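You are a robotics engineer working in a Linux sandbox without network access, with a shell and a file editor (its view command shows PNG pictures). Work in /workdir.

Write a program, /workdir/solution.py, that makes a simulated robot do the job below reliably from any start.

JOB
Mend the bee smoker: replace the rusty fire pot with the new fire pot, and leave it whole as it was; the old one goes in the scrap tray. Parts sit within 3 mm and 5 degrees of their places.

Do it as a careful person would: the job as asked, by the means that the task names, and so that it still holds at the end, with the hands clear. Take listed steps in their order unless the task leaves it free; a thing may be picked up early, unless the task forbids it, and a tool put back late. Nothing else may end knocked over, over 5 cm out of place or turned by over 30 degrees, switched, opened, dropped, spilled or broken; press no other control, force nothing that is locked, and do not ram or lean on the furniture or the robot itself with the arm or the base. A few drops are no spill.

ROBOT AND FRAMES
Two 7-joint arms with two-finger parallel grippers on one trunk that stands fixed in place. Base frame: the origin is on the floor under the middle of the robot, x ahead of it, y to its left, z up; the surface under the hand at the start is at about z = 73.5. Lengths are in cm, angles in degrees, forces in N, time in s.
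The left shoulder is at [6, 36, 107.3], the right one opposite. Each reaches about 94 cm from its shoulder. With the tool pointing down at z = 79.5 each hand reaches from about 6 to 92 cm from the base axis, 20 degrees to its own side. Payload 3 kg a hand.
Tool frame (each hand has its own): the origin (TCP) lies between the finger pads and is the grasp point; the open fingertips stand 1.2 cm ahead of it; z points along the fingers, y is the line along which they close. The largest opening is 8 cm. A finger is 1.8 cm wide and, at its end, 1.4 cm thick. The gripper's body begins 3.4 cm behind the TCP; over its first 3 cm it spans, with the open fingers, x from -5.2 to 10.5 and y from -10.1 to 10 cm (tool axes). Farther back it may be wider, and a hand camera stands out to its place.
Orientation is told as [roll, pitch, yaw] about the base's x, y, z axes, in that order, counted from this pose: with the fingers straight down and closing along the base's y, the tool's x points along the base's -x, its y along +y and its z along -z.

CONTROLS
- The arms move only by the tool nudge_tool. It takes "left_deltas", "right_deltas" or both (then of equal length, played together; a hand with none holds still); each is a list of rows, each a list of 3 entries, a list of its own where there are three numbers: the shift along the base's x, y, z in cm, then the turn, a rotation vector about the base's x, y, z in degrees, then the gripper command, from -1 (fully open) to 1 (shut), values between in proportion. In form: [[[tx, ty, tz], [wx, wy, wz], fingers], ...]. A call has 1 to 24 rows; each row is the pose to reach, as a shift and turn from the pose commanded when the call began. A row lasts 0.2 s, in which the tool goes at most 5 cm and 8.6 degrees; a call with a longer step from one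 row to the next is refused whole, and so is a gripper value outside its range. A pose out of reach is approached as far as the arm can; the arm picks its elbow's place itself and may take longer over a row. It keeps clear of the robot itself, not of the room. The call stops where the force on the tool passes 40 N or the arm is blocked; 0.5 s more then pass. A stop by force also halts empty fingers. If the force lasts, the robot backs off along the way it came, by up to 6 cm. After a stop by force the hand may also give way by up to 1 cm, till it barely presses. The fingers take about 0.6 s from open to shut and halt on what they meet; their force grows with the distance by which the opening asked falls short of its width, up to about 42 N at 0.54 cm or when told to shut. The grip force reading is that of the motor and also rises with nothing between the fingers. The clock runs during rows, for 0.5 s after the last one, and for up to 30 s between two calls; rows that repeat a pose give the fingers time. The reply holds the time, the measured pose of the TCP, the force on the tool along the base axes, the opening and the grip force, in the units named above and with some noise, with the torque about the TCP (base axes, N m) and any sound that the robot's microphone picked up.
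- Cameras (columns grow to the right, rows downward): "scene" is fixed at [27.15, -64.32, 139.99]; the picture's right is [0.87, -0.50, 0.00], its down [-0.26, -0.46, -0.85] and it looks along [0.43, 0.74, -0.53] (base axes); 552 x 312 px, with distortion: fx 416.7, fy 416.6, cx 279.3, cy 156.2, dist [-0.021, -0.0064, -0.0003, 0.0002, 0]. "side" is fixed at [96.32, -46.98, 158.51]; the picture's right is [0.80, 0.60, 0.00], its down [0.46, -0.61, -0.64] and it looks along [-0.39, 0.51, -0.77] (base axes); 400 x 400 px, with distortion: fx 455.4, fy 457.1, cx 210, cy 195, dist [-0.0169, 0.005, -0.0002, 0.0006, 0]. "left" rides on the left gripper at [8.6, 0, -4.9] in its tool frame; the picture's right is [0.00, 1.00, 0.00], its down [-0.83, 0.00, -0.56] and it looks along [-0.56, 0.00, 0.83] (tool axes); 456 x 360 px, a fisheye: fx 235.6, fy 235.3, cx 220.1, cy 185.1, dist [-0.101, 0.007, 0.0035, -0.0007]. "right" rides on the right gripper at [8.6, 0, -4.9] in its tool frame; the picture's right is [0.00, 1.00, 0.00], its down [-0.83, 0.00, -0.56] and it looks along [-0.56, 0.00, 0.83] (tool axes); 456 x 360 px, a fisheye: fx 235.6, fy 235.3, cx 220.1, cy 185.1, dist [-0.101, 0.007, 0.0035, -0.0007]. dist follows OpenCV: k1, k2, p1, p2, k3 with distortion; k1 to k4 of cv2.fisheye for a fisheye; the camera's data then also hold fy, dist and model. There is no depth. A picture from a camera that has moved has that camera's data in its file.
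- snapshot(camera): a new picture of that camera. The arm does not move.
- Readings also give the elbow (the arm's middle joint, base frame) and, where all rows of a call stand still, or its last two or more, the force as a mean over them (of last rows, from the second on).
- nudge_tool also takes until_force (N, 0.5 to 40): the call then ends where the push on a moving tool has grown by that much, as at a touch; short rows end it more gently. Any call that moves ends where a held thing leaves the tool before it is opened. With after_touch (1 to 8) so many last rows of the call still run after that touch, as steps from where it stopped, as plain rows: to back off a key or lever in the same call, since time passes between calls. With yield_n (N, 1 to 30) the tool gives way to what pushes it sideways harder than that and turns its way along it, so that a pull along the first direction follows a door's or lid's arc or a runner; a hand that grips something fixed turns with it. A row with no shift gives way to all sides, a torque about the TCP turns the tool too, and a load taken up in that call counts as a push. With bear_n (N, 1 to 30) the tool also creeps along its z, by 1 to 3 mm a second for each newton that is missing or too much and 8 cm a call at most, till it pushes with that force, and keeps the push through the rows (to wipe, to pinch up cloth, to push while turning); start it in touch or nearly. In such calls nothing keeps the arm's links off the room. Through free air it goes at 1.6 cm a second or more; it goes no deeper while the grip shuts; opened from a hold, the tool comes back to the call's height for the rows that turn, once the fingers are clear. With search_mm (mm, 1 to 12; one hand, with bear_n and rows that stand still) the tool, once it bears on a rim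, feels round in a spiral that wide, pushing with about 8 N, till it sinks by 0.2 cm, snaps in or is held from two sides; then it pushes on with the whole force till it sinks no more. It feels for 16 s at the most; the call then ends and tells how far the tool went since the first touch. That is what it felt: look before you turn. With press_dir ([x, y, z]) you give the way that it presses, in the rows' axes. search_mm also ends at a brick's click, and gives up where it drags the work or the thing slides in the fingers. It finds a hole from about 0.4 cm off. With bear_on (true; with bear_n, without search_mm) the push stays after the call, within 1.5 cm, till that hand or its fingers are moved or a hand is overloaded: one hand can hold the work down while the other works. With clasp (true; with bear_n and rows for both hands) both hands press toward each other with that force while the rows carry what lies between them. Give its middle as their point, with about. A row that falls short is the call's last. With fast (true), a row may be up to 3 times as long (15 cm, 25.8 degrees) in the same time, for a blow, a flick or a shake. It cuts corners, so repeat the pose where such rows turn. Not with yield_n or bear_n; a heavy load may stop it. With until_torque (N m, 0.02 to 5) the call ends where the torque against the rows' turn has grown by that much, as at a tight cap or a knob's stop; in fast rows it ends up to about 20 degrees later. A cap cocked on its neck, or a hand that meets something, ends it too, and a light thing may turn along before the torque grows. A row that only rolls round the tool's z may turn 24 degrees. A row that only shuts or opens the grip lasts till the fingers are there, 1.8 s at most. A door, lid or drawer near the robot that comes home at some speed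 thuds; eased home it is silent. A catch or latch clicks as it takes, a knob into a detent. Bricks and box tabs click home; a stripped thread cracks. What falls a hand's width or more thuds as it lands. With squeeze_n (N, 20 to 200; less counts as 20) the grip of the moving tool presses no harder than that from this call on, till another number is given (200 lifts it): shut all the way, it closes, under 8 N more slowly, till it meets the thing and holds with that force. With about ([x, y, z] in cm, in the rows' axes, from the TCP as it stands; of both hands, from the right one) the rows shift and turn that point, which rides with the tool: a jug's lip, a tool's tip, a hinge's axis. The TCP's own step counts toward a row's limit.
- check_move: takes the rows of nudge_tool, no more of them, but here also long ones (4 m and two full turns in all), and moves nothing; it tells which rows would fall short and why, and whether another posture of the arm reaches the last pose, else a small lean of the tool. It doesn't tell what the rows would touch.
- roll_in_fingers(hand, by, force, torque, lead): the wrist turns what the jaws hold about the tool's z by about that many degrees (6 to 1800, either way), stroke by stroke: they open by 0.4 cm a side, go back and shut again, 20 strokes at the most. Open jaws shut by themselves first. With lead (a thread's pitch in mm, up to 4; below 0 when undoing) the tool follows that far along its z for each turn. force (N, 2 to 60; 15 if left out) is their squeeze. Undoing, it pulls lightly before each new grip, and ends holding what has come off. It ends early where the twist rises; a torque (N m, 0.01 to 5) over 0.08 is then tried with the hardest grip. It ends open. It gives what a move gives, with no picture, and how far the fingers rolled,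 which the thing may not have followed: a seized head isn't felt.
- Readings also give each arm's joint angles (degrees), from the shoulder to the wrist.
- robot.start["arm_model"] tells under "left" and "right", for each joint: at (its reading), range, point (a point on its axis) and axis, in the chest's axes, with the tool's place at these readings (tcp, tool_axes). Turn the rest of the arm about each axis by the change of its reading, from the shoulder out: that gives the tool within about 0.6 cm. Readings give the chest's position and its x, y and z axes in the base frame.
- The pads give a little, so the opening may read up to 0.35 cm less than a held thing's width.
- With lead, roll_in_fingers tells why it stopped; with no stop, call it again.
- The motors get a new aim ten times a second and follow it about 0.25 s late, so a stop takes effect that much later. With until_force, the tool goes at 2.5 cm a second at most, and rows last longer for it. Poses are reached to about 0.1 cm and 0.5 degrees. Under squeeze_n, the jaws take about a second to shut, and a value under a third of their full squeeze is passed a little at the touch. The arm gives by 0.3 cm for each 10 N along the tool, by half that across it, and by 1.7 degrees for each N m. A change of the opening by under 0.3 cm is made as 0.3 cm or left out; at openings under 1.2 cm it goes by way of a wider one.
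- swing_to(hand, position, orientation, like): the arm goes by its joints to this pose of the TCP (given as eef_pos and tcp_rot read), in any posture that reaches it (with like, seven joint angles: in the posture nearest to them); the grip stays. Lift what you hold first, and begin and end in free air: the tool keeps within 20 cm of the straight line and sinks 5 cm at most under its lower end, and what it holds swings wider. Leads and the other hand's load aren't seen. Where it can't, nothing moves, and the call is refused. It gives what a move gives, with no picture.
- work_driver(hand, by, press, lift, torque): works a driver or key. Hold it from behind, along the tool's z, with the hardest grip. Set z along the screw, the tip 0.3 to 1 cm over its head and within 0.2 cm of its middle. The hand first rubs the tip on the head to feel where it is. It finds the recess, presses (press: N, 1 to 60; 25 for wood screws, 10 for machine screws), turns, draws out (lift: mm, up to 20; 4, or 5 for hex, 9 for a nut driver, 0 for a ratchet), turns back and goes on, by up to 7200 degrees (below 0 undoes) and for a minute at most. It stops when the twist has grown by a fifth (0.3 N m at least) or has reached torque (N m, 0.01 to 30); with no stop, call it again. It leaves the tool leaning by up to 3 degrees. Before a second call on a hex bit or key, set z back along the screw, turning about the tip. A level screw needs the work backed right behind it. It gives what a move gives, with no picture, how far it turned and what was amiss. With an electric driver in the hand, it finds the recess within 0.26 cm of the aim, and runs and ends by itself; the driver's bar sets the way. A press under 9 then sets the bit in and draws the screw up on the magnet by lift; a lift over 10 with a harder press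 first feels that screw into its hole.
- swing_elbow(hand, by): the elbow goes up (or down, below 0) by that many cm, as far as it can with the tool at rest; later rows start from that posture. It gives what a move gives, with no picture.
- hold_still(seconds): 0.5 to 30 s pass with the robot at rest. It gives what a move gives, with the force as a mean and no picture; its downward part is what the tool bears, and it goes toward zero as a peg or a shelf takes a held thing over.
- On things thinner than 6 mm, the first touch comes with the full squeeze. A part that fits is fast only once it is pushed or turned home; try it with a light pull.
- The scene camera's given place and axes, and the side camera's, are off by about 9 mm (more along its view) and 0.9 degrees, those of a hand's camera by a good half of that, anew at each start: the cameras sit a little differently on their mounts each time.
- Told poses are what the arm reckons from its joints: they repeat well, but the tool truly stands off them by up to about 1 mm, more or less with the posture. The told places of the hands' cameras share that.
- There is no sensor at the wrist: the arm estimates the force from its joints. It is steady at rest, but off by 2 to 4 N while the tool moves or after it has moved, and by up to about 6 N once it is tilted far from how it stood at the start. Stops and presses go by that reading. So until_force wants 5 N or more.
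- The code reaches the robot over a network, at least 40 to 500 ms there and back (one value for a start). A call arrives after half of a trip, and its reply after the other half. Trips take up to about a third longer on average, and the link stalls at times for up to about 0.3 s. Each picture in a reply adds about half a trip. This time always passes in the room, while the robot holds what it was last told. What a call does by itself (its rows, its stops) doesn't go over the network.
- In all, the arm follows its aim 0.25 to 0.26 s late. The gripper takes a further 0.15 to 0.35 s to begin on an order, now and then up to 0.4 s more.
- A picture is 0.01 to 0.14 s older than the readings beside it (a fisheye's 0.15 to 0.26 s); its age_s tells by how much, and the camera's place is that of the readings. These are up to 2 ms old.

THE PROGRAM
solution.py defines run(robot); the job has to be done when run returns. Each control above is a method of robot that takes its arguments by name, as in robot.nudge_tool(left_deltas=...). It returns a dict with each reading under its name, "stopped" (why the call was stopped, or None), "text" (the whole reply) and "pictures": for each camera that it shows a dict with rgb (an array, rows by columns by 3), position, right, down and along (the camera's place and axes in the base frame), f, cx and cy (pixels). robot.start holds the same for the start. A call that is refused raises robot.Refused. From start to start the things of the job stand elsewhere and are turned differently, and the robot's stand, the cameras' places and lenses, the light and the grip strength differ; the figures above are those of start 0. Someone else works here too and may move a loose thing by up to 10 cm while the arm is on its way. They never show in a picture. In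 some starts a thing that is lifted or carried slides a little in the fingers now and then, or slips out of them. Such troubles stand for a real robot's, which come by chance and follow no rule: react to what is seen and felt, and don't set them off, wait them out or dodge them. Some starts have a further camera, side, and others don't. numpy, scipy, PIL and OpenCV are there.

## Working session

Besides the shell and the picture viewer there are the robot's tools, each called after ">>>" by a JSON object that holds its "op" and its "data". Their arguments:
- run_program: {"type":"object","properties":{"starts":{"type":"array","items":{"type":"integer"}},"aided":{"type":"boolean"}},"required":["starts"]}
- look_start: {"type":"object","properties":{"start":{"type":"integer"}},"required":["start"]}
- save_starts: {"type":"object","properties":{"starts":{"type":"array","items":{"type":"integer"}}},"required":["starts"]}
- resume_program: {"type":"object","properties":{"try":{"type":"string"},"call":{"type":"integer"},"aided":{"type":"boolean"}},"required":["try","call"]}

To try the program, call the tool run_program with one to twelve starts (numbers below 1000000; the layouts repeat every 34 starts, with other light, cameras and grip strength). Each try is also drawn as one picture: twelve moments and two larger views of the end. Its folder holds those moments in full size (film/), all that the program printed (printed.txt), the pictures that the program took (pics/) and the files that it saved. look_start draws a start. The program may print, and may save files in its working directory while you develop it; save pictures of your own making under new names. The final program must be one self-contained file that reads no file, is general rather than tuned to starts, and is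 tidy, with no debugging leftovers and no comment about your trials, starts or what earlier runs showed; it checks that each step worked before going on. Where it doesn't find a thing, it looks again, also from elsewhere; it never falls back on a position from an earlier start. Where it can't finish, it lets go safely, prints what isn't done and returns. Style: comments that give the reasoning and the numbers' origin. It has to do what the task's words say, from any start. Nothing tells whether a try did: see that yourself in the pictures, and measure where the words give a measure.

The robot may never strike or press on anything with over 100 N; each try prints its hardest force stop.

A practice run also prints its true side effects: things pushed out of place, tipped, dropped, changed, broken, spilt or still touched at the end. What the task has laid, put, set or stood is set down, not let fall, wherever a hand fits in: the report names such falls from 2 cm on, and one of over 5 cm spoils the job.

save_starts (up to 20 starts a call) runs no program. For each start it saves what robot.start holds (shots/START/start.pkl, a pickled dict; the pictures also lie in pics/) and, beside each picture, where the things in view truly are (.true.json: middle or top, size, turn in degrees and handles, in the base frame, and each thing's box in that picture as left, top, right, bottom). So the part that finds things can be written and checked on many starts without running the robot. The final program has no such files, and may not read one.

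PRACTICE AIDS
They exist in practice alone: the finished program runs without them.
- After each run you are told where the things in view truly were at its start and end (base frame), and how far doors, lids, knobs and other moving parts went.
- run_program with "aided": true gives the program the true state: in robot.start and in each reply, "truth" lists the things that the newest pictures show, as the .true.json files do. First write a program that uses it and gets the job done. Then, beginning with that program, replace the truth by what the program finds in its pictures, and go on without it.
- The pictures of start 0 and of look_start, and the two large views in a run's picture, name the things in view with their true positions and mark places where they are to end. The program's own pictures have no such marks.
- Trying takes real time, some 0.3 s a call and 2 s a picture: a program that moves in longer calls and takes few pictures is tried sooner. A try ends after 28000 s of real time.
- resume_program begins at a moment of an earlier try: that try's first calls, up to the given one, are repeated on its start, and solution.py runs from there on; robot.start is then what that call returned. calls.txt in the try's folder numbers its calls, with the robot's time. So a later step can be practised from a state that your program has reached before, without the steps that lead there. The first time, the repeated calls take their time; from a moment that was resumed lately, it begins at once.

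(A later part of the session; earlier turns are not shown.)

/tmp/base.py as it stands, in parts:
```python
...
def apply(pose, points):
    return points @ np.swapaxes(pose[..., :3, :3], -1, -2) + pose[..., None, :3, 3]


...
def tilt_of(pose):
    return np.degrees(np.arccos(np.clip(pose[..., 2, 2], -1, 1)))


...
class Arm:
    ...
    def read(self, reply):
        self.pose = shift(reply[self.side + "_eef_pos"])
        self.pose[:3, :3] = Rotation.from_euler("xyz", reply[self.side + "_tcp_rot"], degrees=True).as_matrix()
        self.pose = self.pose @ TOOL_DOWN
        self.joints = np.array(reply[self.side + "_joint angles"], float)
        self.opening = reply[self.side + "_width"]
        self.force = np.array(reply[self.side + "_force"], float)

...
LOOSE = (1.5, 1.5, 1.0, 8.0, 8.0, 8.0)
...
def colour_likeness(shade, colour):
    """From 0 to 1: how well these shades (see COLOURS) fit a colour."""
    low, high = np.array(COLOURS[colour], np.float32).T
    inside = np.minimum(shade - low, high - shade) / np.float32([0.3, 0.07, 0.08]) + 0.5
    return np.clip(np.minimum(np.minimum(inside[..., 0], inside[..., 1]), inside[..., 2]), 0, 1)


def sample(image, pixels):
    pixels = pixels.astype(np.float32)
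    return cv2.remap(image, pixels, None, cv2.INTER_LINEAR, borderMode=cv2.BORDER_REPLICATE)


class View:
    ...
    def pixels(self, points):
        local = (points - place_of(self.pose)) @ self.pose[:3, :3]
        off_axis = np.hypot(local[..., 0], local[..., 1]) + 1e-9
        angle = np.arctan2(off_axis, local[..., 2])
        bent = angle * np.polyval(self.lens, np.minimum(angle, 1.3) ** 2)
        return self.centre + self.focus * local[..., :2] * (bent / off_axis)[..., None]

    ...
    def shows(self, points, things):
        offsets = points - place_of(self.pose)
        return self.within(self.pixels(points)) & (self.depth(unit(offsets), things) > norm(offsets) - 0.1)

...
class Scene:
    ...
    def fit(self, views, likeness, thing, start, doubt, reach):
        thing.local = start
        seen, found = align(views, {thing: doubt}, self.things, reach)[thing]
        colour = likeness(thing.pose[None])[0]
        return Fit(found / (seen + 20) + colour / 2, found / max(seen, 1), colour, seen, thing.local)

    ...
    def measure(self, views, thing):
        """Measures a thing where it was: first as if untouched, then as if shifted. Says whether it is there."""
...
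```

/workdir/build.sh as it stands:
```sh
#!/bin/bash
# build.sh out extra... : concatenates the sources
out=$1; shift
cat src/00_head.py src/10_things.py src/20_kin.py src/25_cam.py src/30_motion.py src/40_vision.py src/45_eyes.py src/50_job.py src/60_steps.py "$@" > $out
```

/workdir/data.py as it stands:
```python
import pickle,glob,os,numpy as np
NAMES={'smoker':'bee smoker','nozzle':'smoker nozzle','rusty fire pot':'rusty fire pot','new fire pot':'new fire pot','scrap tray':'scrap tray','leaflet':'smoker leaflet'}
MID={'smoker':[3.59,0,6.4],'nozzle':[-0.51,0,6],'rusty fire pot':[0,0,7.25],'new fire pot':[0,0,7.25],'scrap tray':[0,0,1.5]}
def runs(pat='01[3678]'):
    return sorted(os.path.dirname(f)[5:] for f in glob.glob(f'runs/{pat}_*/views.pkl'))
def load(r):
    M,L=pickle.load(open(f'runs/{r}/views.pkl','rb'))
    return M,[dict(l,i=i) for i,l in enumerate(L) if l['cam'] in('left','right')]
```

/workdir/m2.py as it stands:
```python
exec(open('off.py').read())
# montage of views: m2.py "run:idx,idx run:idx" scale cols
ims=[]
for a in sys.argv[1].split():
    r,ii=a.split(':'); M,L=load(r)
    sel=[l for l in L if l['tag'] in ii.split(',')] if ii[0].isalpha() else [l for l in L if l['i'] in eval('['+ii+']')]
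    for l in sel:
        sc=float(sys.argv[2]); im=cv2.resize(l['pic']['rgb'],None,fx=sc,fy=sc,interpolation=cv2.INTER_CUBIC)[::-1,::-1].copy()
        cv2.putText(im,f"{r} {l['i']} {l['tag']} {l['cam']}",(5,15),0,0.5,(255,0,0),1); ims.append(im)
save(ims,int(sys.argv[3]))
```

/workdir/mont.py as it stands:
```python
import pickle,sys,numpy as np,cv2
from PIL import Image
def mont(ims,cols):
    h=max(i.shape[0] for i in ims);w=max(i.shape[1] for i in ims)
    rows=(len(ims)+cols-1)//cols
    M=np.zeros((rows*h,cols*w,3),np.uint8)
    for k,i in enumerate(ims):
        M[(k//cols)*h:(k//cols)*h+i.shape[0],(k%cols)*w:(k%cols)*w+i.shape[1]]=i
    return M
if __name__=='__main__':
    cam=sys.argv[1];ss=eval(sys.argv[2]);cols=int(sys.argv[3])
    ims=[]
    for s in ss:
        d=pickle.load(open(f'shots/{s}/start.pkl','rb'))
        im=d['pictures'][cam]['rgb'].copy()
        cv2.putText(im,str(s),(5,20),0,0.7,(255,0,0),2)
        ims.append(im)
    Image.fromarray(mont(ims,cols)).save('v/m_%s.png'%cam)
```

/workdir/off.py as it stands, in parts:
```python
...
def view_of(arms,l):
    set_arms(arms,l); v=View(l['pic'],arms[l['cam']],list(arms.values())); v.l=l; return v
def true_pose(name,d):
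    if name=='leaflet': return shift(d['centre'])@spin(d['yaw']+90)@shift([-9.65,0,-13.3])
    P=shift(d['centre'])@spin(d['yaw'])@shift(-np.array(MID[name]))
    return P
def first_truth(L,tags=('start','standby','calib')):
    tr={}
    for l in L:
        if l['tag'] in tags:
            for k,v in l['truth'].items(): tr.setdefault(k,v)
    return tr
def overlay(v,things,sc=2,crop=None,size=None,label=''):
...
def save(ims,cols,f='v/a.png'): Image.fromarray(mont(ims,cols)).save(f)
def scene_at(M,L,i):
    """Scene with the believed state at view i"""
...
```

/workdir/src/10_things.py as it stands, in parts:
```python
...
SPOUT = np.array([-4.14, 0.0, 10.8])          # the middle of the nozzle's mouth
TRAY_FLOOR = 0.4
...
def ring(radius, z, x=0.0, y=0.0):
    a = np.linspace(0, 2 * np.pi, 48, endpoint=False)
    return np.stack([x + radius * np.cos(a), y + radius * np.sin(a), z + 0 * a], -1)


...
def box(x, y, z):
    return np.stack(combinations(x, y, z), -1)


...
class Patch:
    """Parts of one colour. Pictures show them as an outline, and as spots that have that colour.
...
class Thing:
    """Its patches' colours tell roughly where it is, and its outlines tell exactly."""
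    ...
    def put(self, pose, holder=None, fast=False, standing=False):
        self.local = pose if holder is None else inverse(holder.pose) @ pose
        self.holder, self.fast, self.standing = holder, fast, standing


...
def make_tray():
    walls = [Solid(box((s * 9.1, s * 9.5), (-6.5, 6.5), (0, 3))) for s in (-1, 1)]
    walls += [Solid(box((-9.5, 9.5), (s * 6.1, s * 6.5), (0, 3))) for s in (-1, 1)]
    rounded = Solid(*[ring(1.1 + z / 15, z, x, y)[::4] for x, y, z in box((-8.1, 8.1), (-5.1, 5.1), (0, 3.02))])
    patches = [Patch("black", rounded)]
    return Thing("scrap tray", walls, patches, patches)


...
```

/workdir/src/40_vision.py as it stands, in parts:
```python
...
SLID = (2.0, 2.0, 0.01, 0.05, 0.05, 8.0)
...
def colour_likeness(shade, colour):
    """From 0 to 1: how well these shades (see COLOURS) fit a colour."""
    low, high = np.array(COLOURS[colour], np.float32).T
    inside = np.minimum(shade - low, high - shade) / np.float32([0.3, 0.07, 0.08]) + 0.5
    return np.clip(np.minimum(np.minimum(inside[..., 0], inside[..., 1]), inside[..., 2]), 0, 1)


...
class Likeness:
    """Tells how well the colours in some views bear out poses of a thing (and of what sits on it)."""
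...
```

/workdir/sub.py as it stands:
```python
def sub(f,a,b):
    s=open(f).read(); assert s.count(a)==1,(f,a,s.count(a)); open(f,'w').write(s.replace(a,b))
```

>>> {"op": "run_program", "data": {"starts": [12,6,9,13,14,15], "aided": true}}

```text
start 12: the program ran to its end; ended at 529 s after 227 calls; force stops 0; side effects: none; picture: runs/021_start12/film.png
truly, at the start (base frame, cm): bee smoker middle [66.5, -12.5, 79.9], turned -97.0 degrees; new fire pot middle [44.9, 5.3, 80.7], turned -113.0 degrees; smoker nozzle middle [66.9, -8.5, 91.0], turned -97.0 degrees; porch scrap top [63.7, 12.5, 73.9], turned 156.0 degrees; scrap tray middle [63.7, 12.5, 75.0], turned 156.0 degrees
truly, at the end (base frame, cm): bee smoker middle [66.5, -12.1, 79.9], turned -96.0 degrees; new fire pot middle [66.9, -8.7, 81.2], turned -118.0 degrees; smoker nozzle middle [66.9, -8.1, 91.0], turned -97.0 degrees; rusty fire pot middle [63.8, 12.6, 81.2], turned -90.0 degrees; porch scrap top [63.7, 12.5, 73.9], turned 156.0 degrees; scrap tray middle [63.7, 12.5, 75.0], turned 156.0 degrees
 pot left 0
      call 101 t 245.9 stopped in row 5 (left hand): the held thing left the tool; the commanded pose is now the  []
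Trouble: the rusty fire pot slipped out of the fingers
regroup  [call 101 t 246 view 42]
find rusty fire pot [call 105 t 257 view 42]
      locate rusty fire pot 0.93 share 0.77 col 0.68 n 65 [66.7 -8.8 81.2] 0
      locate rusty fire pot 1.23 share 0.96 col 0.80 n 137 [66.8 -8.8 81.2] 0
   found rusty fire pot [66.76 -8.82 81.15] tilt 0
scrap_old_pot  [call 113 t 270 view 48]
   pick rusty fire pot left 0
fit_new_pot  [call 132 t 314 view 54]
   pick new fire pot left 0
   pot off [0.06 0.06] True
put_nozzle_on  [call 153 t 360 view 60]
   pick nozzle left 0
      call 176 t 416.5 stopped in row 20 (left hand): the force on the tool changed by as much as was asked; the  ['heard: snap']
      push 22 z 95.69 [-0.7, 1.6, 1.0] True
   nozzle off [ 0.1  -0.03  0.02] [ 0.    0.04 -1.01] True
      locate scrap tray 0.51 share 0.44 col 0.34 n 63 [63.6 12.6 75. ] 0
Trouble: the scrap tray is not where it was
regroup  [call 184 t 431 view 70]
find scrap tray [call 184 t 431 view 70]
      locate scrap tray 0.52 share 1.00 col 0.25 n 13 [114.   6.  75.] 0
      locate scrap tray 0.83 share 0.75 col 0.43 n 88 [63.7 12.5 75. ] 0
   found scrap tray [63.72 12.51 75.  ] tilt 0
      locate scrap tray 0.40 share 0.39 col 0.20 n 64 [63.7 12.6 75. ] 0
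Trouble: the scrap tray is not where it was
regroup  [call 195 t 449 view 78]
find scrap tray [call 195 t 449 view 78]
      locate scrap tray 0.48 share 0.92 col 0.24 n 13 [113.4   5.3  75. ] 0
      locate scrap tray 0.79 share 0.73 col 0.40 n 88 [63.7 12.5 75. ] 0
      locate scrap tray 0.64 share 0.56 col 0.29 n 151 [63.7 12.5 75. ] 0
      locate scrap tray -0.02 share 0.21 col -0.27 n 24 [74.  -6.8 75. ] 0
      locate scrap tray 0.64 share 0.53 col 0.31 n 226 [63.7 12.5 75. ] 0
      locate scrap tray 0.49 share 0.50 col 0.17 n 86 [63.7 12.5 75. ] 0
      locate scrap tray 0.67 share 0.57 col 0.29 n 249 [63.7 12.5 75. ] 0
      locate scrap tray -0.23 share 0.17 col -0.75 n 122 [106.  -29.1  75. ] 0
      locate scrap tray 0.46 share 0.44 col 0.13 n 177 [63.7 12.5 75. ] 0
      locate scrap tray 0.97 share 0.80 col 0.50 n 185 [63.8 12.5 75. ] 0
   found scrap tray [63.76 12.47 75.  ] tilt 0
      locate scrap tray 0.70 share 0.67 col 0.35 n 70 [63.7 12.6 75. ] 0
Done: the rusty fire pot is in the scrap tray, the new one is in the can, and the nozzle is back on.
END call 227 t 528.2 cpu 99

start 6: the program ran to its end; ended at 613 s after 251 calls; force stops 0; side effects: none; picture: runs/021_start6/film.png
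truly, at the start (base frame, cm): bee smoker middle [68.8, -11.8, 79.9], turned -87.0 degrees; new fire pot middle [86.3, -2.2, 80.7], turned -43.0 degrees; smoker nozzle middle [68.5, -7.8, 91.0], turned -87.0 degrees; porch scrap top [76.6, 18.7, 73.9], turned -104.0 degrees; scrap tray middle [76.6, 18.7, 75.0], turned -104.0 degrees
truly, at the end (base frame, cm): bee smoker middle [68.6, -10.6, 79.9], turned -86.0 degrees; new fire pot middle [68.5, -6.9, 81.2], turned -99.0 degrees; smoker nozzle middle [68.4, -6.6, 91.0], turned -86.0 degrees; rusty fire pot middle [76.4, 18.7, 81.2], turned -58.0 degrees; porch scrap top [76.6, 18.7, 73.9], turned -104.0 degrees
 0
      locate scrap tray 0.52 share 0.49 col 0.23 n 105 [76.6 18.6 75. ] 0
      locate scrap tray 0.16 share 0.60 col 0.07 n 5 [106.   14.4  75. ] 0
      locate scrap tray -0.02 share 0.09 col -0.12 n 23 [114.5 -15.2  75. ] 0
      locate scrap tray 0.08 share 0.33 col -0.00 n 6 [116.2 -10.7  75. ] 0
      locate scrap tray 0.81 share 0.80 col 0.18 n 166 [76.6 18.7 75. ] 0
   found scrap tray [76.6  18.67 75.  ] tilt 0
      locate scrap tray 0.16 share 0.28 col -0.12 n 67 [77.2 18.  75. ] 0
Trouble: the scrap tray is not where it was
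regroup  [call 189 t 453 view 76]
find scrap tray [call 189 t 453 view 76]
      locate scrap tray 0.10 share 0.33 col 0.11 n 3 [118.3 -10.4  75. ] 0
      locate scrap tray 0.59 share 0.67 col 0.08 n 89 [76.5 18.6 75. ] 0
      locate scrap tray 0.17 share 0.20 col 0.13 n 20 [105.9  16.   75. ] 0
      locate scrap tray -0.15 share 0.11 col -0.49 n 131 [ 32.7 -31.5  75. ] 0
      locate scrap tray 0.21 share 0.45 col 0.10 n 11 [105.9  14.7  75. ] 0
      locate scrap tray 0.48 share 0.41 col 0.26 n 117 [76.8 18.6 75. ] 0
      locate scrap tray 0.08 share 0.13 col 0.05 n 15 [105.9  15.9  75. ] 0
      locate scrap tray -0.18 share 0.06 col -0.46 n 79 [65.1 -7.5 75. ] 0
      locate scrap tray 0.45 share 0.44 col 0.10 n 185 [76.6 18.6 75. ] 0
      locate scrap tray 0.80 share 0.78 col 0.22 n 167 [76.6 18.7 75. ] 0
   found scrap tray [76.64 18.65 75.  ] tilt 0
      locate scrap tray 0.27 share 0.40 col -0.06 n 60 [77.2 21.4 75. ] 0
Trouble: the scrap tray is not where it was
regroup  [call 221 t 532 view 92]
find scrap tray [call 221 t 532 view 92]
      locate scrap tray 0.15 share 0.40 col 0.13 n 5 [105.5  14.6  75. ] 0
      locate scrap tray 0.53 share 0.57 col 0.13 n 88 [76.5 18.6 75. ] 0
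      locate scrap tray 0.20 share 0.44 col 0.12 n 9 [105.9  14.3  75. ] 0
      locate scrap tray -0.08 share 0.00 col -0.17 n 22 [73.5 -4.  75. ] 0
      locate scrap tray 0.08 share 0.24 col -0.05 n 17 [114.1  16.4  75. ] 0
      locate scrap tray 0.54 share 0.47 col 0.27 n 122 [77.4 18.4 75. ] 0
      locate scrap tray 0.48 share 0.49 col 0.05 n 238 [76.5 18.7 75. ] 0
      locate scrap tray -0.15 share 0.00 col -0.29 n 27 [108.  -10.1  75. ] 0
      locate scrap tray 0.36 share 0.40 col 0.00 n 168 [76.6 18.6 75. ] 0
      locate scrap tray 0.77 share 0.78 col 0.15 n 166 [76.6 18.7 75. ] 0
regroup  [call 249 t 606 view 104]
Stopped: the scrap tray is nowhere on the bench. Not done: the last check.
END call 251 t 612.6 cpu 104

start 9: the program ran to its end; ended at 241 s after 111 calls; force stops 0; side effects: none; picture: runs/021_start9/film.png
truly, at the start (base frame, cm): bee smoker middle [69.2, -4.8, 79.9], turned -111.0 degrees; new fire pot middle [45.3, 2.7, 80.7], turned -54.0 degrees; smoker nozzle middle [70.6, -1.1, 91.0], turned -111.0 degrees; porch scrap top [53.7, 24.9, 73.9], turned -118.0 degrees; scrap tray middle [53.7, 24.9, 75.0], turned -118.0 degrees
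truly, at the end (base frame, cm): bee smoker middle [69.3, -4.6, 79.9], turned -111.0 degrees; new fire pot middle [70.5, -1.2, 81.2], turned -45.0 degrees; smoker nozzle middle [70.7, -0.9, 91.0], turned -110.0 degrees; rusty fire pot middle [53.5, 25.0, 81.2], turned -88.0 degrees; porch scrap top [53.7, 24.9, 73.9], turned -118.0 degrees; scrap tray middle [53.7, 24.9, 75.0], turned -118.0 degrees
survey  [call 0 t 0 view 2]
take_nozzle_off  [call 17 t 37 view 10]
      call 29 t 72.8  ['heard: pop']
park nozzle [call 34 t 83 view 16]
scrap_old_pot  [call 45 t 106 view 20]
   pick rusty fire pot left 0
fit_new_pot  [call 66 t 147 view 26]
   pick new fire pot left 0
   pot off [-0.05 -0.03] True
put_nozzle_on  [call 84 t 184 view 32]
   pick nozzle right 0
      call 103 t 227.2 stopped in row 20 (right hand): the force on the tool changed by as much as was asked; the ['heard: snap']
      push 22 z 95.68 [1.9, -1.2, 3.0] True
   nozzle off [0.04 0.02 0.02] [-0.05  0.34  0.34] True
      locate scrap tray 0.67 share 0.60 col 0.43 n 63 [53.7 25.1 75. ] 0
Done: the rusty fire pot is in the scrap tray, the new one is in the can, and the nozzle is back on.
END call 111 t 240.3 cpu 43

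start 13: the program ran to its end; ended at 278 s after 134 calls; force stops 0; side effects: none; picture: runs/021_start13/film.png
truly, at the start (base frame, cm): bee smoker middle [74.9, -15.2, 79.9], turned -162.0 degrees; new fire pot middle [58.6, -24.2, 80.7], turned -57.0 degrees; smoker nozzle middle [78.7, -13.9, 91.0], turned -162.0 degrees; porch scrap top [71.7, 13.7, 73.9], turned -94.0 degrees; scrap tray middle [71.7, 13.7, 75.0], turned -94.0 degrees
truly, at the end (base frame, cm): bee smoker middle [76.2, -15.0, 79.9], turned -161.0 degrees; new fire pot middle [79.6, -13.9, 81.2], turned -60.0 degrees; smoker nozzle middle [80.0, -13.7, 91.0], turned -161.0 degrees; rusty fire pot middle [71.7, 13.7, 81.2], turned -153.0 degrees; porch scrap top [71.7, 13.7, 73.9], turned -94.0 degrees
survey  [call 0 t 0 view 2]
take_nozzle_off  [call 20 t 48 view 10]
      call 37 t 97.8  ['heard: pop']
park nozzle [call 41 t 103 view 16]
scrap_old_pot  [call 53 t 126 view 20]
   pick rusty fire pot right 12
fit_new_pot  [call 74 t 165 view 26]
   pick new fire pot right 0
   pot off [0.01 0.02] True
put_nozzle_on  [call 94 t 204 view 32]
   pick nozzle right 0
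      push 22 z 95.96 [0.3, 1.8, -0.6] True
      call 114 t 248.2  ['heard: snap']
      push 36 z 95.64 [-6.1, 1.3, 31.9] False
   nozzle off [ 0.06  0.03 -0.02] [-0.17  0.14  0.12] True
      locate scrap tray 0.41 share 0.49 col 0.09 n 55 [71.6 14.  75. ] 0
Trouble: the scrap tray is not where it was
regroup  [call 123 t 264 view 42]
find scrap tray [call 123 t 264 view 42]
      locate scrap tray 0.38 share 0.45 col 0.09 n 55 [71.6 14.  75. ] 0
      locate scrap tray 0.92 share 0.79 col 0.56 n 86 [71.7 13.7 75. ] 0
   found scrap tray [71.74 13.75 75.  ] tilt 0
      locate scrap tray 0.50 share 0.56 col 0.17 n 55 [71.6 14.1 75. ] 0
Done: the rusty fire pot is in the scrap tray, the new one is in the can, and the nozzle is back on.
END call 134 t 277.9 cpu 48

start 14: the program ran to its end; ended at 326 s after 163 calls; force stops 0; side effects: none; picture: runs/021_start14/film.png
truly, at the start (base frame, cm): bee smoker middle [73.9, -3.6, 79.9], turned -63.0 degrees; new fire pot middle [73.7, -24.8, 80.7], turned -27.0 degrees; smoker nozzle middle [72.1, 0.0, 91.0], turned -63.0 degrees; porch scrap top [63.1, 22.7, 73.9], turned -55.0 degrees; scrap tray middle [63.1, 22.7, 75.0], turned -55.0 degrees
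truly, at the end (base frame, cm): bee smoker middle [73.8, -3.0, 79.9], turned -64.0 degrees; new fire pot middle [72.2, 0.2, 81.2], turned -10.0 degrees; smoker nozzle middle [46.5, -31.4, 76.5], turned 8.0 degrees; rusty fire pot middle [63.2, 22.6, 81.2], turned -56.0 degrees; porch scrap top [63.1, 22.7, 73.9], turned -55.0 degrees; scrap tray middle [63.1, 22.7, 75.0], turned -55.0 degrees
 no way to move the nozzle
regroup  [call 127 t 277 view 54]
park nozzle [call 129 t 277 view 56]
   pick nozzle None None
Trouble: no way to move the nozzle
regroup  [call 129 t 277 view 56]
park nozzle [call 131 t 277 view 58]
   pick nozzle None None
Trouble: no way to move the nozzle
regroup  [call 131 t 277 view 58]
park nozzle [call 133 t 277 view 60]
   pick nozzle None None
Trouble: no way to move the nozzle
regroup  [call 133 t 277 view 60]
park nozzle [call 135 t 277 view 62]
   pick nozzle None None
Trouble: no way to move the nozzle
regroup  [call 135 t 277 view 62]
park nozzle [call 137 t 277 view 64]
   pick nozzle None None
Trouble: no way to move the nozzle
regroup  [call 137 t 277 view 64]
park nozzle [call 139 t 277 view 66]
   pick nozzle None None
Trouble: no way to move the nozzle
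regroup  [call 139 t 277 view 66]
park nozzle [call 141 t 277 view 68]
   pick nozzle None None
Trouble: no way to move the nozzle
regroup  [call 141 t 277 view 68]
park nozzle [call 143 t 277 view 70]
   pick nozzle None None
Trouble: no way to move the nozzle
regroup  [call 143 t 277 view 70]
park nozzle [call 145 t 277 view 72]
   pick nozzle None None
Trouble: no way to move the nozzle
regroup  [call 145 t 277 view 72]
park nozzle [call 147 t 277 view 74]
   pick nozzle None None
Trouble: no way to move the nozzle
regroup  [call 147 t 277 view 74]
park nozzle [call 149 t 277 view 76]
   pick nozzle None None
Trouble: no way to move the nozzle
regroup  [call 149 t 277 view 76]
park nozzle [call 151 t 277 view 78]
   pick nozzle None None
Trouble: no way to move the nozzle
regroup  [call 151 t 277 view 78]
park nozzle [call 153 t 277 view 80]
   pick nozzle None None
Trouble: no way to move the nozzle
regroup  [call 153 t 277 view 80]
park nozzle [call 155 t 277 view 82]
   pick nozzle None None
Trouble: no way to move the nozzle
regroup  [call 155 t 277 view 82]
park nozzle [call 157 t 277 view 84]
   pick nozzle None None
Trouble: no way to move the nozzle
regroup  [call 157 t 277 view 84]
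park nozzle [call 159 t 277 view 86]
   pick nozzle None None
Trouble: no way to move the nozzle
regroup  [call 159 t 277 view 86]
park nozzle [call 161 t 277 view 88]
   pick nozzle None None
Trouble: no way to move the nozzle
regroup  [call 161 t 277 view 88]
park nozzle [call 163 t 277 view 90]
   pick nozzle None None
Trouble: no way to move the nozzle
regroup  [call 163 t 277 view 90]
Stopped: too many mishaps. Not done: nozzle back on.
END call 163 t 277.2 cpu 78

start 15: the program ran to its end; ended at 330 s after 140 calls; force stops 0; side effects: none; picture: runs/021_start15/film.png
truly, at the start (base frame, cm): bee smoker middle [70.9, -9.0, 79.9], turned -89.0 degrees; new fire pot middle [77.6, -27.0, 80.7], turned 48.0 degrees; smoker nozzle middle [70.8, -4.9, 91.0], turned -89.0 degrees; porch scrap top [62.5, 12.0, 73.9], turned -109.0 degrees; scrap tray middle [62.5, 12.0, 75.0], turned -109.0 degrees
truly, at the end (base frame, cm): bee smoker middle [71.3, -8.6, 79.9], turned -89.0 degrees; new fire pot middle [71.1, -5.1, 81.2], turned 61.0 degrees; smoker nozzle middle [71.3, -4.6, 91.0], turned -88.0 degrees; rusty fire pot middle [62.6, 12.0, 81.2], turned -78.0 degrees; porch scrap top [62.5, 12.0, 73.9], turned -109.0 degrees; scrap tray middle [62.5, 12.0, 75.0], turned -109.0 degrees
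survey  [call 0 t 0 view 2]
      locate smoker 0.70 share 0.48 col 0.46 n 839 [70.8 -8.3 79.9] 0
take_nozzle_off  [call 18 t 42 view 10]
      call 31 t 83.5  ['heard: pop']
park nozzle [call 36 t 93 view 16]
scrap_old_pot  [call 47 t 118 view 20]
   pick rusty fire pot right 0
fit_new_pot  [call 70 t 169 view 26]
   pick new fire pot right 0
   pot off [ 0.09 -0.1 ] True
put_nozzle_on  [call 91 t 216 view 32]
   pick nozzle left 0
      push 22 z 96.12 [-1.9, -2.7, -0.4] True
      call 115 t 276.4  ['heard: snap']
      push 36 z 95.65 [-3.3, -0.5, 32.9] False
   nozzle off [0.08 0.   0.08] [-0.09  0.17  0.89] True
      locate scrap tray 0.59 share 0.64 col 0.20 n 66 [62.5 12.  75. ] 0
Trouble: the scrap tray is not where it was
regroup  [call 123 t 293 view 42]
find scrap tray [call 123 t 293 view 42]
      locate scrap tray 0.62 share 0.72 col 0.14 n 65 [62.5 12.  75. ] 0
      locate scrap tray 0.74 share 0.65 col 0.41 n 91 [62.4 12.1 75. ] 0
      locate scrap tray 0.76 share 0.72 col 0.25 n 156 [62.5 12.  75. ] 0
      locate scrap tray 1.09 share 0.91 col 0.59 n 143 [62.6 12.  75. ] 0
   found scrap tray [62.64 12.01 75.  ] tilt 0
      locate scrap tray 0.52 share 0.59 col 0.14 n 64 [62.6 12.  75. ] 0
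Done: the rusty fire pot is in the scrap tray, the new one is in the can, and the nozzle is back on.
END call 140 t 329.1 cpu 52
```

```bash
cd /workdir && export OMP_NUM_THREADS=1 OPENBLAS_NUM_THREADS=1 && grep -n "view\|Trouble" runs/021_start6/printed.txt | head -30; cat > k2.py <<'EOF'
exec(open('off.py').read())
ims=[]
for r,ii in (('021_start6',(76,77,78,79,80,81)),('021_start13',(40,41,44,45)),('021_start12',(68,69))):
    M,L=load(r)
    tr=first_truth(L,('start','survey'))['scrap tray']
    for i in ii:
        S,arms=scene_at(M,L,i); v=view_of(arms,L[i]); S.tray.put(true_pose('scrap tray',tr))
        ims.append(overlay(v,S.things,2,(S.tray.centre,14),400,r))
save(ims,4)
EOF
python k2.py
```

```text
1:survey  [call 0 t 0 view 2]
2:      OFF survey view 9 scrap tray  [0.18 0.24 0.  ] yaw 0.2 tilt 0 believed 0.0
3:take_nozzle_off  [call 18 t 42 view 10]
5:park nozzle [call 37 t 93 view 16]
7:Trouble: the nozzle slipped out of the fingers
8:regroup  [call 40 t 105 view 16]
9:find nozzle [call 43 t 113 view 16]
13:scrap_old_pot  [call 51 t 126 view 22]
15:fit_new_pot  [call 72 t 171 view 28]
18:put_nozzle_on  [call 94 t 222 view 34]
20:Trouble: the scrap tray is not where it was
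21:regroup  [call 98 t 232 view 36]
22:find scrap tray [call 101 t 241 view 36]
34:put_nozzle_on  [call 129 t 312 view 50]
41:Trouble: the scrap tray is not where it was
42:regroup  [call 157 t 374 view 60]
43:find scrap tray [call 157 t 374 view 60]
56:Trouble: the scrap tray is not where it was
57:regroup  [call 189 t 453 view 76]
58:find scrap tray [call 189 t 453 view 76]
71:Trouble: the scrap tray is not where it was
72:regroup  [call 221 t 532 view 92]
73:find scrap tray [call 221 t 532 view 92]
84:regroup  [call 249 t 606 view 104]
```

View /workdir/v/a.png

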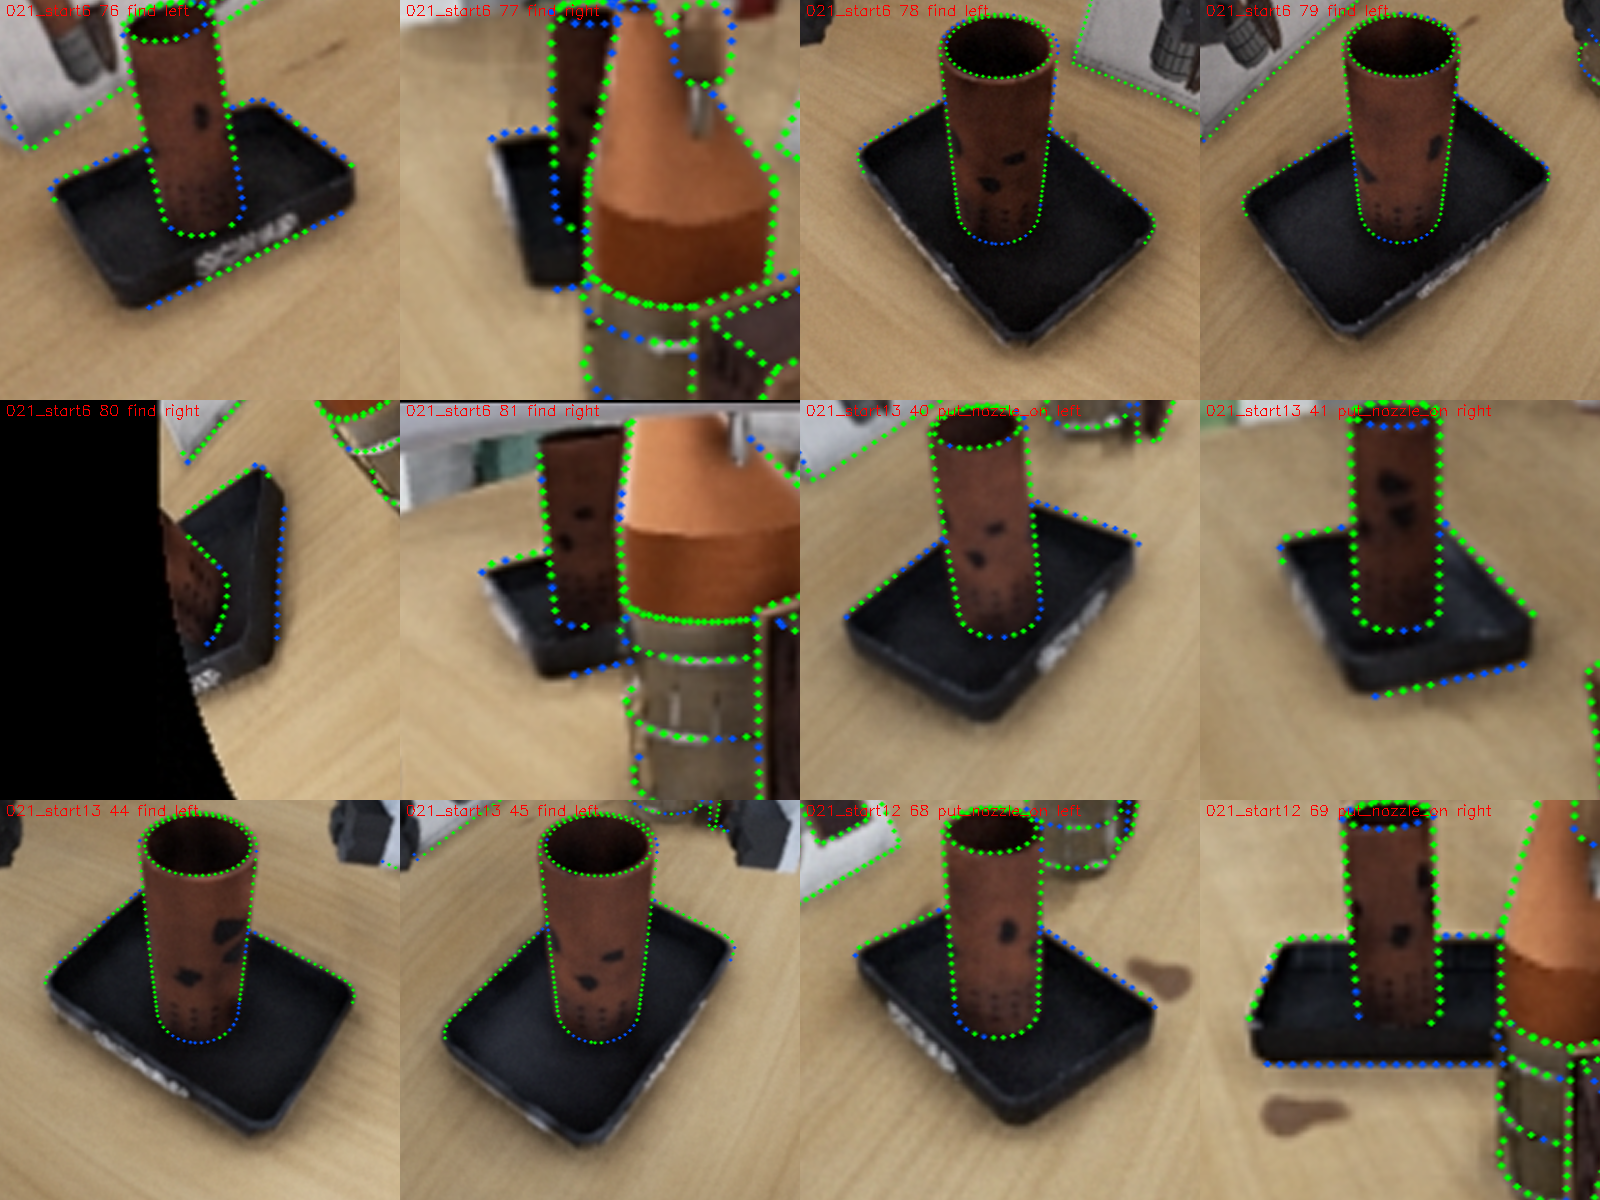

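```bash
cd /workdir && export OMP_NUM_THREADS=1 OPENBLAS_NUM_THREADS=1 && cat > k3.py <<'EOF'
exec(open('off.py').read())
import matplotlib
EOF
cat > k3.py <<'EOF'
exec(open('off.py').read())
D={}
for r in runs('02[01]'):
    M,L=load(r)
    tr=first_truth(L,('start','survey')).get('scrap tray')
    if not tr: continue
    for i in range(10,len(L),3):
        S,arms=scene_at(M,L,i); v=view_of(arms,L[i]); S.tray.put(true_pose('scrap tray',tr))
        def add(k,t,P,others):
            P=apply(t.pose,P); ok=v.shows(P,others)
            if ok.sum(): D.setdefault(k,[]).append(sample(v.shade,v.pixels(P[ok])[None])[0])
        add('tray',S.tray,box(np.arange(-8,8.1,2),np.arange(-5,5.1,2),[3]),[t for t in S.things if t is not S.tray])
        if not S.smoker.lost: add('leather',S.smoker,box(np.arange(6.6,10,0.8),np.arange(-2,2.1,1),[12.8]),S.things)
        if not S.old_pot.lost:
            add('hollow',S.old_pot,ring(1.2,14.6)[::6],S.things)
            add('rust',S.old_pot,np.concatenate([ring(3.0,z)[::4] for z in (3,6,9,12)]),S.things)
        if not S.nozzle.lost: add('spout',S.nozzle,(SPOUT+ring(0.4,0.1))[::8],S.things)
for k,v in D.items():
    v=np.concatenate(v); print(k,len(v))
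    for lo,hi in ((-9,-2.2),(-2.2,-2),(-2,-1.8),(-1.8,-1.6),(-1.6,-1.4),(-1.4,-1.1),(-1.1,-0.8),(-0.8,9)):
        s=v[(v[:,0]>lo)&(v[:,0]<=hi)]
        if len(s)>10: print('  ',lo,hi,len(s),'red',np.percentile(s[:,1],[5,50,95]),'blue',np.percentile(s[:,2],[5,50,95]),'black',colour_likeness(s,'black').mean().round(2))
EOF
python k3.py
```

```text
tray 6072
   -9 -2.2 37 red [-0.07 -0.    0.12] blue [0.02 0.14 0.26] black 0.04
   -2.2 -2 188 red [-0.12 -0.04  0.13] blue [0.11 0.22 0.3 ] black 0.26
   -2 -1.8 557 red [-0.14 -0.08  0.16] blue [0.12 0.26 0.34] black 0.52
   -1.8 -1.6 921 red [-0.16 -0.1   0.24] blue [0.1  0.29 0.38] black 0.64
   -1.6 -1.4 1123 red [-0.18 -0.12  0.25] blue [0.1  0.32 0.39] black 0.74
   -1.4 -1.1 1792 red [-0.19 -0.14  0.19] blue [0.07 0.33 0.39] black 0.81
   -1.1 -0.8 1037 red [-0.2  -0.16  0.01] blue [0.16 0.36 0.4 ] black 0.91
   -0.8 9 417 red [-0.21 -0.18 -0.02] blue [0.09 0.38 0.4 ] black 0.67
spout 618
   -1.6 -1.4 45 red [-0.17 -0.13  0.28] blue [0.03 0.31 0.34] black 0.78
   -1.4 -1.1 164 red [-0.16 -0.13  0.2 ] blue [-0.01  0.32  0.36] black 0.7
   -1.1 -0.8 133 red [-0.16 -0.04  0.2 ] blue [-0.09  0.18  0.35] black 0.32
   -0.8 9 257 red [-0.2  -0.01  0.13] blue [-0.07  0.1   0.28] black 0.03
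leather 2848
   -1.4 -1.1 162 red [0.07 0.14 0.22] blue [-0.02  0.16  0.22] black 0.01
   -1.1 -0.8 1395 red [0.07 0.11 0.16] blue [0.04 0.21 0.24] black 0.0
   -0.8 9 1282 red [-0.12  0.07  0.14] blue [0.01 0.15 0.28] black 0.01
hollow 947
   -9 -2.2 55 red [-0.03  0.15  0.33] blue [-0.06  0.01  0.11] black 0.0
   -2.2 -2 99 red [0.12 0.23 0.38] blue [-0.12  0.03  0.14] black 0.0
   -2 -1.8 172 red [0.19 0.3  0.42] blue [-0.09  0.02  0.1 ] black 0.0
   -1.8 -1.6 242 red [0.17 0.32 0.42] blue [-0.11  0.04  0.12] black 0.0
   -1.6 -1.4 180 red [0.17 0.33 0.39] blue [-0.1   0.03  0.12] black 0.0
   -1.4 -1.1 104 red [-0.    0.25  0.35] blue [-0.1   0.05  0.23] black 0.01
   -1.1 -0.8 55 red [-0.11  0.03  0.21] blue [-0.07  0.19  0.31] black 0.1
   -0.8 9 40 red [-0.21  0.04  0.34] blue [-0.17  0.04  0.31] black 0.05
rust 2550
   -1.8 -1.6 73 red [0.05 0.27 0.38] blue [-0.01  0.09  0.27] black 0.0
   -1.6 -1.4 204 red [0.1  0.26 0.38] blue [-0.06  0.1   0.22] black 0.0
   -1.4 -1.1 716 red [0.03 0.26 0.37] blue [-0.04  0.09  0.26] black 0.01
   -1.1 -0.8 935 red [0.08 0.28 0.35] blue [-0.03  0.06  0.23] black 0.01
   -0.8 9 611 red [-0.01  0.1   0.32] blue [-0.03  0.03  0.19] black 0.0
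```

```bash
cd /workdir && export OMP_NUM_THREADS=1 OPENBLAS_NUM_THREADS=1 && python - <<'EOF'
from sub import sub
sub('src/40_vision.py','''    return np.clip(np.minimum(np.minimum(inside[..., 0], inside[..., 1]), inside[..., 2]), 0, 1)
''','''    likeness = np.clip(np.minimum(np.minimum(inside[..., 0], inside[..., 1]), inside[..., 2]), 0, 1)
    return np.maximum(likeness, colour_likeness(shade, "jet")) if colour == "black" else likeness
''')
sub('src/10_things.py','''    "grey":''','''    "jet": ((-9, -1.55), (-9, 0.05), (0.06, 9)),          # black in a shadow, too dark to show its hue
    "grey":''')
EOF
cat > k4.py <<'EOF'
exec(open('off.py').read())
for r in runs('02[01]'):
    M,L=load(r)
    tr=first_truth(L,('start','survey')).get('scrap tray')
    if not tr: continue
    ii=[i for i in range(len(L)-1) if L[i]['cam']=='left' and L[i+1]['cam']=='right' and L[i+1]['n']==L[i]['n']+1 and i>9]
    out=[]
    for i in ii[-8::2]+ii[-1:]:
        S,arms=scene_at(M,L,i); V=[view_of(arms,L[k]) for k in (i,i+1)]; S.tray.put(true_pose('scrap tray',tr),standing=True)
        f=S.fit(V,Likeness(V,S.tray,S.things),S.tray,S.tray.local,np.array(SLID)/10,0.25)
        out.append(f'{f.merit:.2f}/{f.share:.2f}/{f.colour:.2f}/{f.seen:.0f}')
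    print(r,out)
EOF
python k4.py
```

```text
020_start10 ['0.84/0.89/0.40/53', '0.99/0.94/0.51/72', '1.06/0.95/0.56/92', '1.05/0.93/0.59/89', '0.92/0.92/0.45/62']
020_start12 ['1.12/0.94/0.71/88', '0.75/0.82/0.32/51', '1.17/0.93/0.83/84', '1.18/0.94/0.83/84', '1.18/0.94/0.83/84']
020_start2 ['0.89/0.76/0.53/95', '1.09/0.93/0.57/126', '1.03/0.95/0.46/112', '1.15/0.97/0.65/116', '0.87/0.82/0.43/83']
020_start8 ['0.78/0.84/0.21/82', '0.90/0.78/0.47/111', '1.00/0.93/0.48/91', '0.95/0.90/0.42/90', '0.87/0.87/0.34/84']
021_start12 ['1.00/0.87/0.55/105', '0.90/0.92/0.40/63', '0.90/0.92/0.41/63', '0.96/0.85/0.45/128', '0.97/0.91/0.52/70']
021_start13 ['0.76/0.86/0.35/43', '0.94/0.78/0.53/128', '0.82/0.89/0.35/54', '0.94/0.90/0.48/71', '0.78/0.89/0.27/54']
021_start14 ['0.88/0.90/0.31/86', '0.86/0.87/0.31/86', '0.87/0.87/0.32/86', '0.87/0.88/0.30/86', '0.86/0.87/0.30/86']
021_start15 ['0.47/0.76/0.10/25', '1.07/0.95/0.59/84', '0.87/0.85/0.44/66', '1.04/0.91/0.55/110', '0.82/0.83/0.37/64']
021_start6 ['0.62/0.66/0.26/61', '0.88/0.86/0.54/49', '0.72/0.80/0.27/55', '0.72/0.85/0.16/61', '0.68/0.79/0.17/61']
021_start9 ['0.74/0.81/0.37/43', '0.63/0.79/0.15/47', '0.83/0.79/0.39/81', '0.81/0.76/0.42/78', '0.95/0.92/0.50/63']
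```

```bash
cd /workdir && export OMP_NUM_THREADS=1 OPENBLAS_NUM_THREADS=1 && python - <<'EOF'
from sub import sub
sub('src/10_things.py','''    patches = [Patch("black", rounded)]
    return Thing("scrap tray", walls, patches, patches)''','''    patch = Patch("black", rounded)
    patch.spots[patch.normals[:, 2] > 0.9, 2] = TRAY_FLOOR                                  # it has no lid
    return Thing("scrap tray", walls, [patch], [patch])''')
EOF
python k4.py; head -48 runs/021_start14/printed.txt; python m2.py "021_start14:44,45,46,47,48,49" 1 3
```

```text
020_start10 ['0.74/0.89/0.20/53', '1.01/0.94/0.54/72', '1.07/0.95/0.59/92', '1.06/0.93/0.60/89', '0.98/0.92/0.56/62']
020_start12 ['1.03/0.94/0.53/88', '0.77/0.82/0.35/51', '1.09/0.93/0.68/84', '1.09/0.94/0.66/84', '1.09/0.94/0.66/84']
020_start2 ['0.92/0.76/0.59/95', '1.12/0.93/0.65/126', '1.09/0.95/0.56/112', '1.18/0.97/0.71/116', '0.95/0.82/0.58/83']
020_start8 ['0.84/0.84/0.34/82', '0.98/0.78/0.64/111', '1.04/0.93/0.55/91', '1.02/0.90/0.57/90', '0.91/0.87/0.41/84']
021_start12 ['0.98/0.87/0.51/105', '0.90/0.92/0.40/63', '0.91/0.92/0.42/63', '0.97/0.85/0.47/128', '0.94/0.91/0.45/70']
021_start13 ['0.76/0.86/0.34/43', '0.93/0.78/0.51/128', '0.82/0.89/0.34/54', '0.94/0.90/0.47/71', '0.77/0.89/0.25/54']
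021_start14 ['0.87/0.90/0.29/86', '0.83/0.87/0.25/86', '0.83/0.87/0.24/86', '0.84/0.88/0.25/86', '0.85/0.87/0.27/86']
021_start15 ['0.47/0.76/0.10/25', '1.03/0.95/0.53/84', '0.90/0.85/0.49/66', '1.02/0.91/0.51/110', '0.88/0.83/0.50/64']
021_start6 ['0.63/0.66/0.26/61', '0.77/0.86/0.33/49', '0.60/0.80/0.04/55', '0.75/0.85/0.21/61', '0.69/0.79/0.19/61']
021_start9 ['0.75/0.81/0.39/43', '0.70/0.79/0.30/47', '0.94/0.79/0.61/81', '0.90/0.76/0.60/78', '0.99/0.92/0.58/63']
survey  [call 0 t 0 view 2]
      locate smoker 0.71 share 0.54 col 0.36 n 750 [74.  -3.1 79.9] 0
take_nozzle_off  [call 17 t 40 view 10]
      call 30 t 81.2  ['heard: pop']
park nozzle [call 35 t 91 view 16]
      OFF look view 19 nozzle  [-0.13  0.24 -0.  ] yaw 0.4 tilt 0 believed 0.0
scrap_old_pot  [call 46 t 115 view 20]
   pick rusty fire pot left 0
      OFF look view 23 scrap tray  [-0.28  0.2   0.01] yaw 0.3 tilt 0 believed 0.0
      OFF look view 25 scrap tray  [-0.27  0.15  0.01] yaw 0.3 tilt 0 believed 0.0
      OFF look view 25 rusty fire pot  [-0.21  0.13  0.05] yaw 0 tilt 0 believed 0.0
fit_new_pot  [call 64 t 152 view 26]
   pick new fire pot right 0
   pot off [-0.01  0.02] True
put_nozzle_on  [call 85 t 200 view 32]
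   pick nozzle left 0
      call 96 t 229.2 stopped in row 6 (left hand): the held thing left the tool; the commanded pose is now the  ['heard: thud']
Trouble: the nozzle slipped out of the fingers
regroup  [call 96 t 229 view 34]
find nozzle [call 99 t 237 view 34]
      locate nozzle 1.19 share 0.94 col 0.79 n 112 [ 46.6 -31.5  76.5] 111
      locate nozzle 1.27 share 0.95 col 0.82 n 202 [ 46.6 -31.4  76.5] 112
   found nozzle [ 46.61 -31.44  76.47] tilt 112
park nozzle [call 108 t 254 view 40]
   pick nozzle right 90
      OFF look view 41 nozzle  [ 2.3  -1.5   0.98] yaw 0 tilt 112 believed 123.5
Trouble: the nozzle has been moved
regroup  [call 111 t 263 view 42]
park nozzle [call 117 t 277 view 44]
   pick nozzle None None
Trouble: no way to move the nozzle
regroup  [call 117 t 277 view 44]
park nozzle [call 119 t 277 view 46]
   pick nozzle None None
Trouble: no way to move the nozzle
regroup  [call 119 t 277 view 46]
park nozzle [call 121 t 277 view 48]
   pick nozzle None None
Trouble: no way to move the nozzle
regroup  [call 121 t 277 view 48]
park nozzle [call 123 t 277 view 50]
   pick nozzle None None
Trouble: no way to move the nozzle
regroup  [call 123 t 277 view 50]
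park nozzle [call 125 t 277 view 52]
   pick nozzle None None
Trouble: no way to move the nozzle
regroup  [call 125 t 277 view 52]
```

View /workdir/v/a.png

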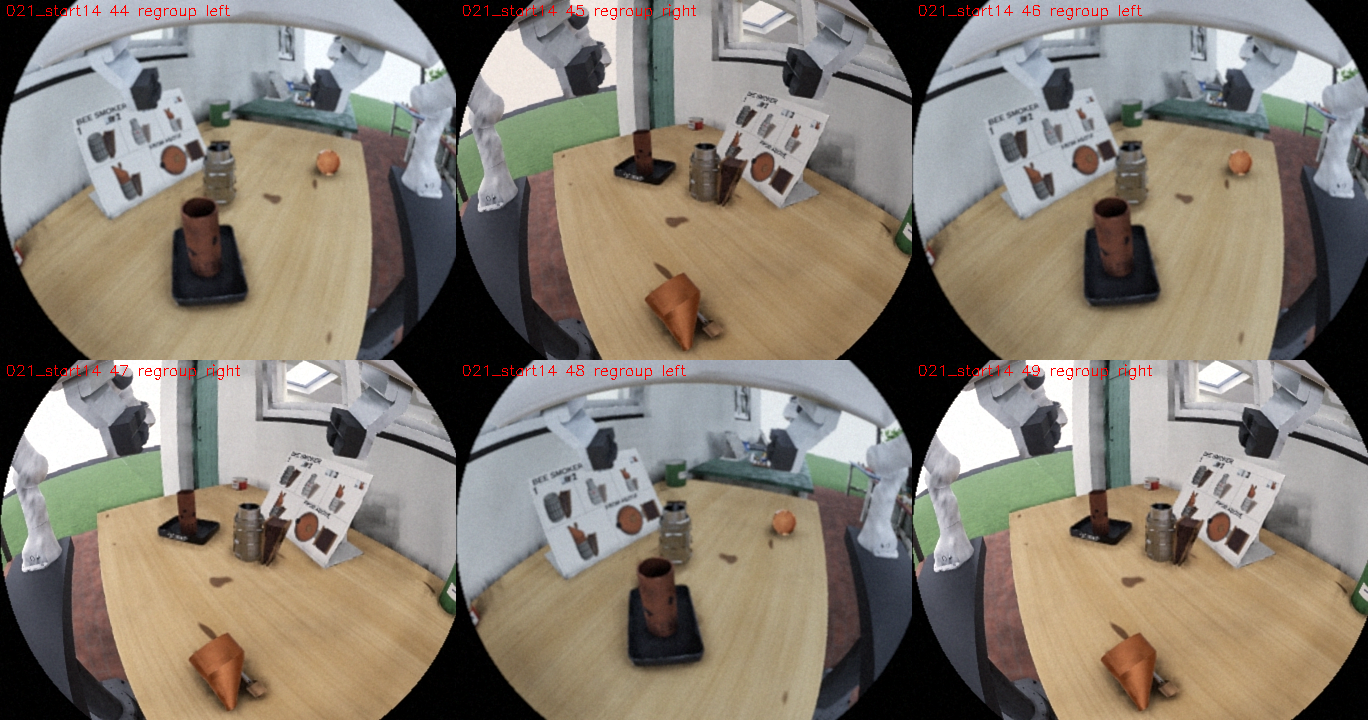

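```bash
cd /workdir && export OMP_NUM_THREADS=1 OPENBLAS_NUM_THREADS=1 && python - <<'EOF'
from sub import sub
sub('src/10_things.py','''    patch = Patch("black", rounded)
    patch.spots[patch.normals[:, 2] > 0.9, 2] = TRAY_FLOOR                                  # it has no lid
    return Thing("scrap tray", walls, [patch], [patch])''','''    patches = [Patch("black", rounded)]
    return Thing("scrap tray", walls, patches, patches)''')
EOF
cat > k5.py <<'EOF'
exec(open('off.py').read())
M,L=load('021_start14')
S,arms=scene_at(M,L,40)
V=[view_of(arms,L[i]) for i in (40,41)]
nz=S.nozzle
ims=[overlay(v,S.things,2,(nz.centre,12),450) for v in V]
lk=Likeness(V,nz,S.things); st=nz.local
for d,r in ((np.array(LOOSE)/10,.25),(LOOSE,1.2)):
    f=S.fit(V,lk,nz,st,d,r); print(np.round(f[:4],2),nz.centre,tilt_of(nz.pose))
nz.local=st; print(S.measure(V,nz),nz.centre,tilt_of(nz.pose))
ims+=[overlay(v,S.things,2,(nz.centre,12),450) for v in V]
M,L=load('021_start6')
for i in (76,78,79,80):
    S,arms=scene_at(M,L,i); v=view_of(arms,L[i]); S.tray.put(true_pose('scrap tray',first_truth(L,('start','survey'))['scrap tray']))
    v.l['pic']=dict(v.l['pic'],rgb=(colour_likeness(v.shade,'black')[...,None]*np.ones(3)*255).astype(np.uint8))
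    ims.append(overlay(v,S.things,2,(S.tray.centre,14),450))
save(ims,4)
EOF
python k5.py
```

```text
[  0.84   0.65   0.46 299.  ] [ 46.6  -31.46  76.46] 111.27380332206197
[  0.85   0.67   0.45 298.  ] [ 46.59 -31.45  76.45] 110.4111252954492
True [ 46.6  -31.46  76.46] 111.27380332206197
```

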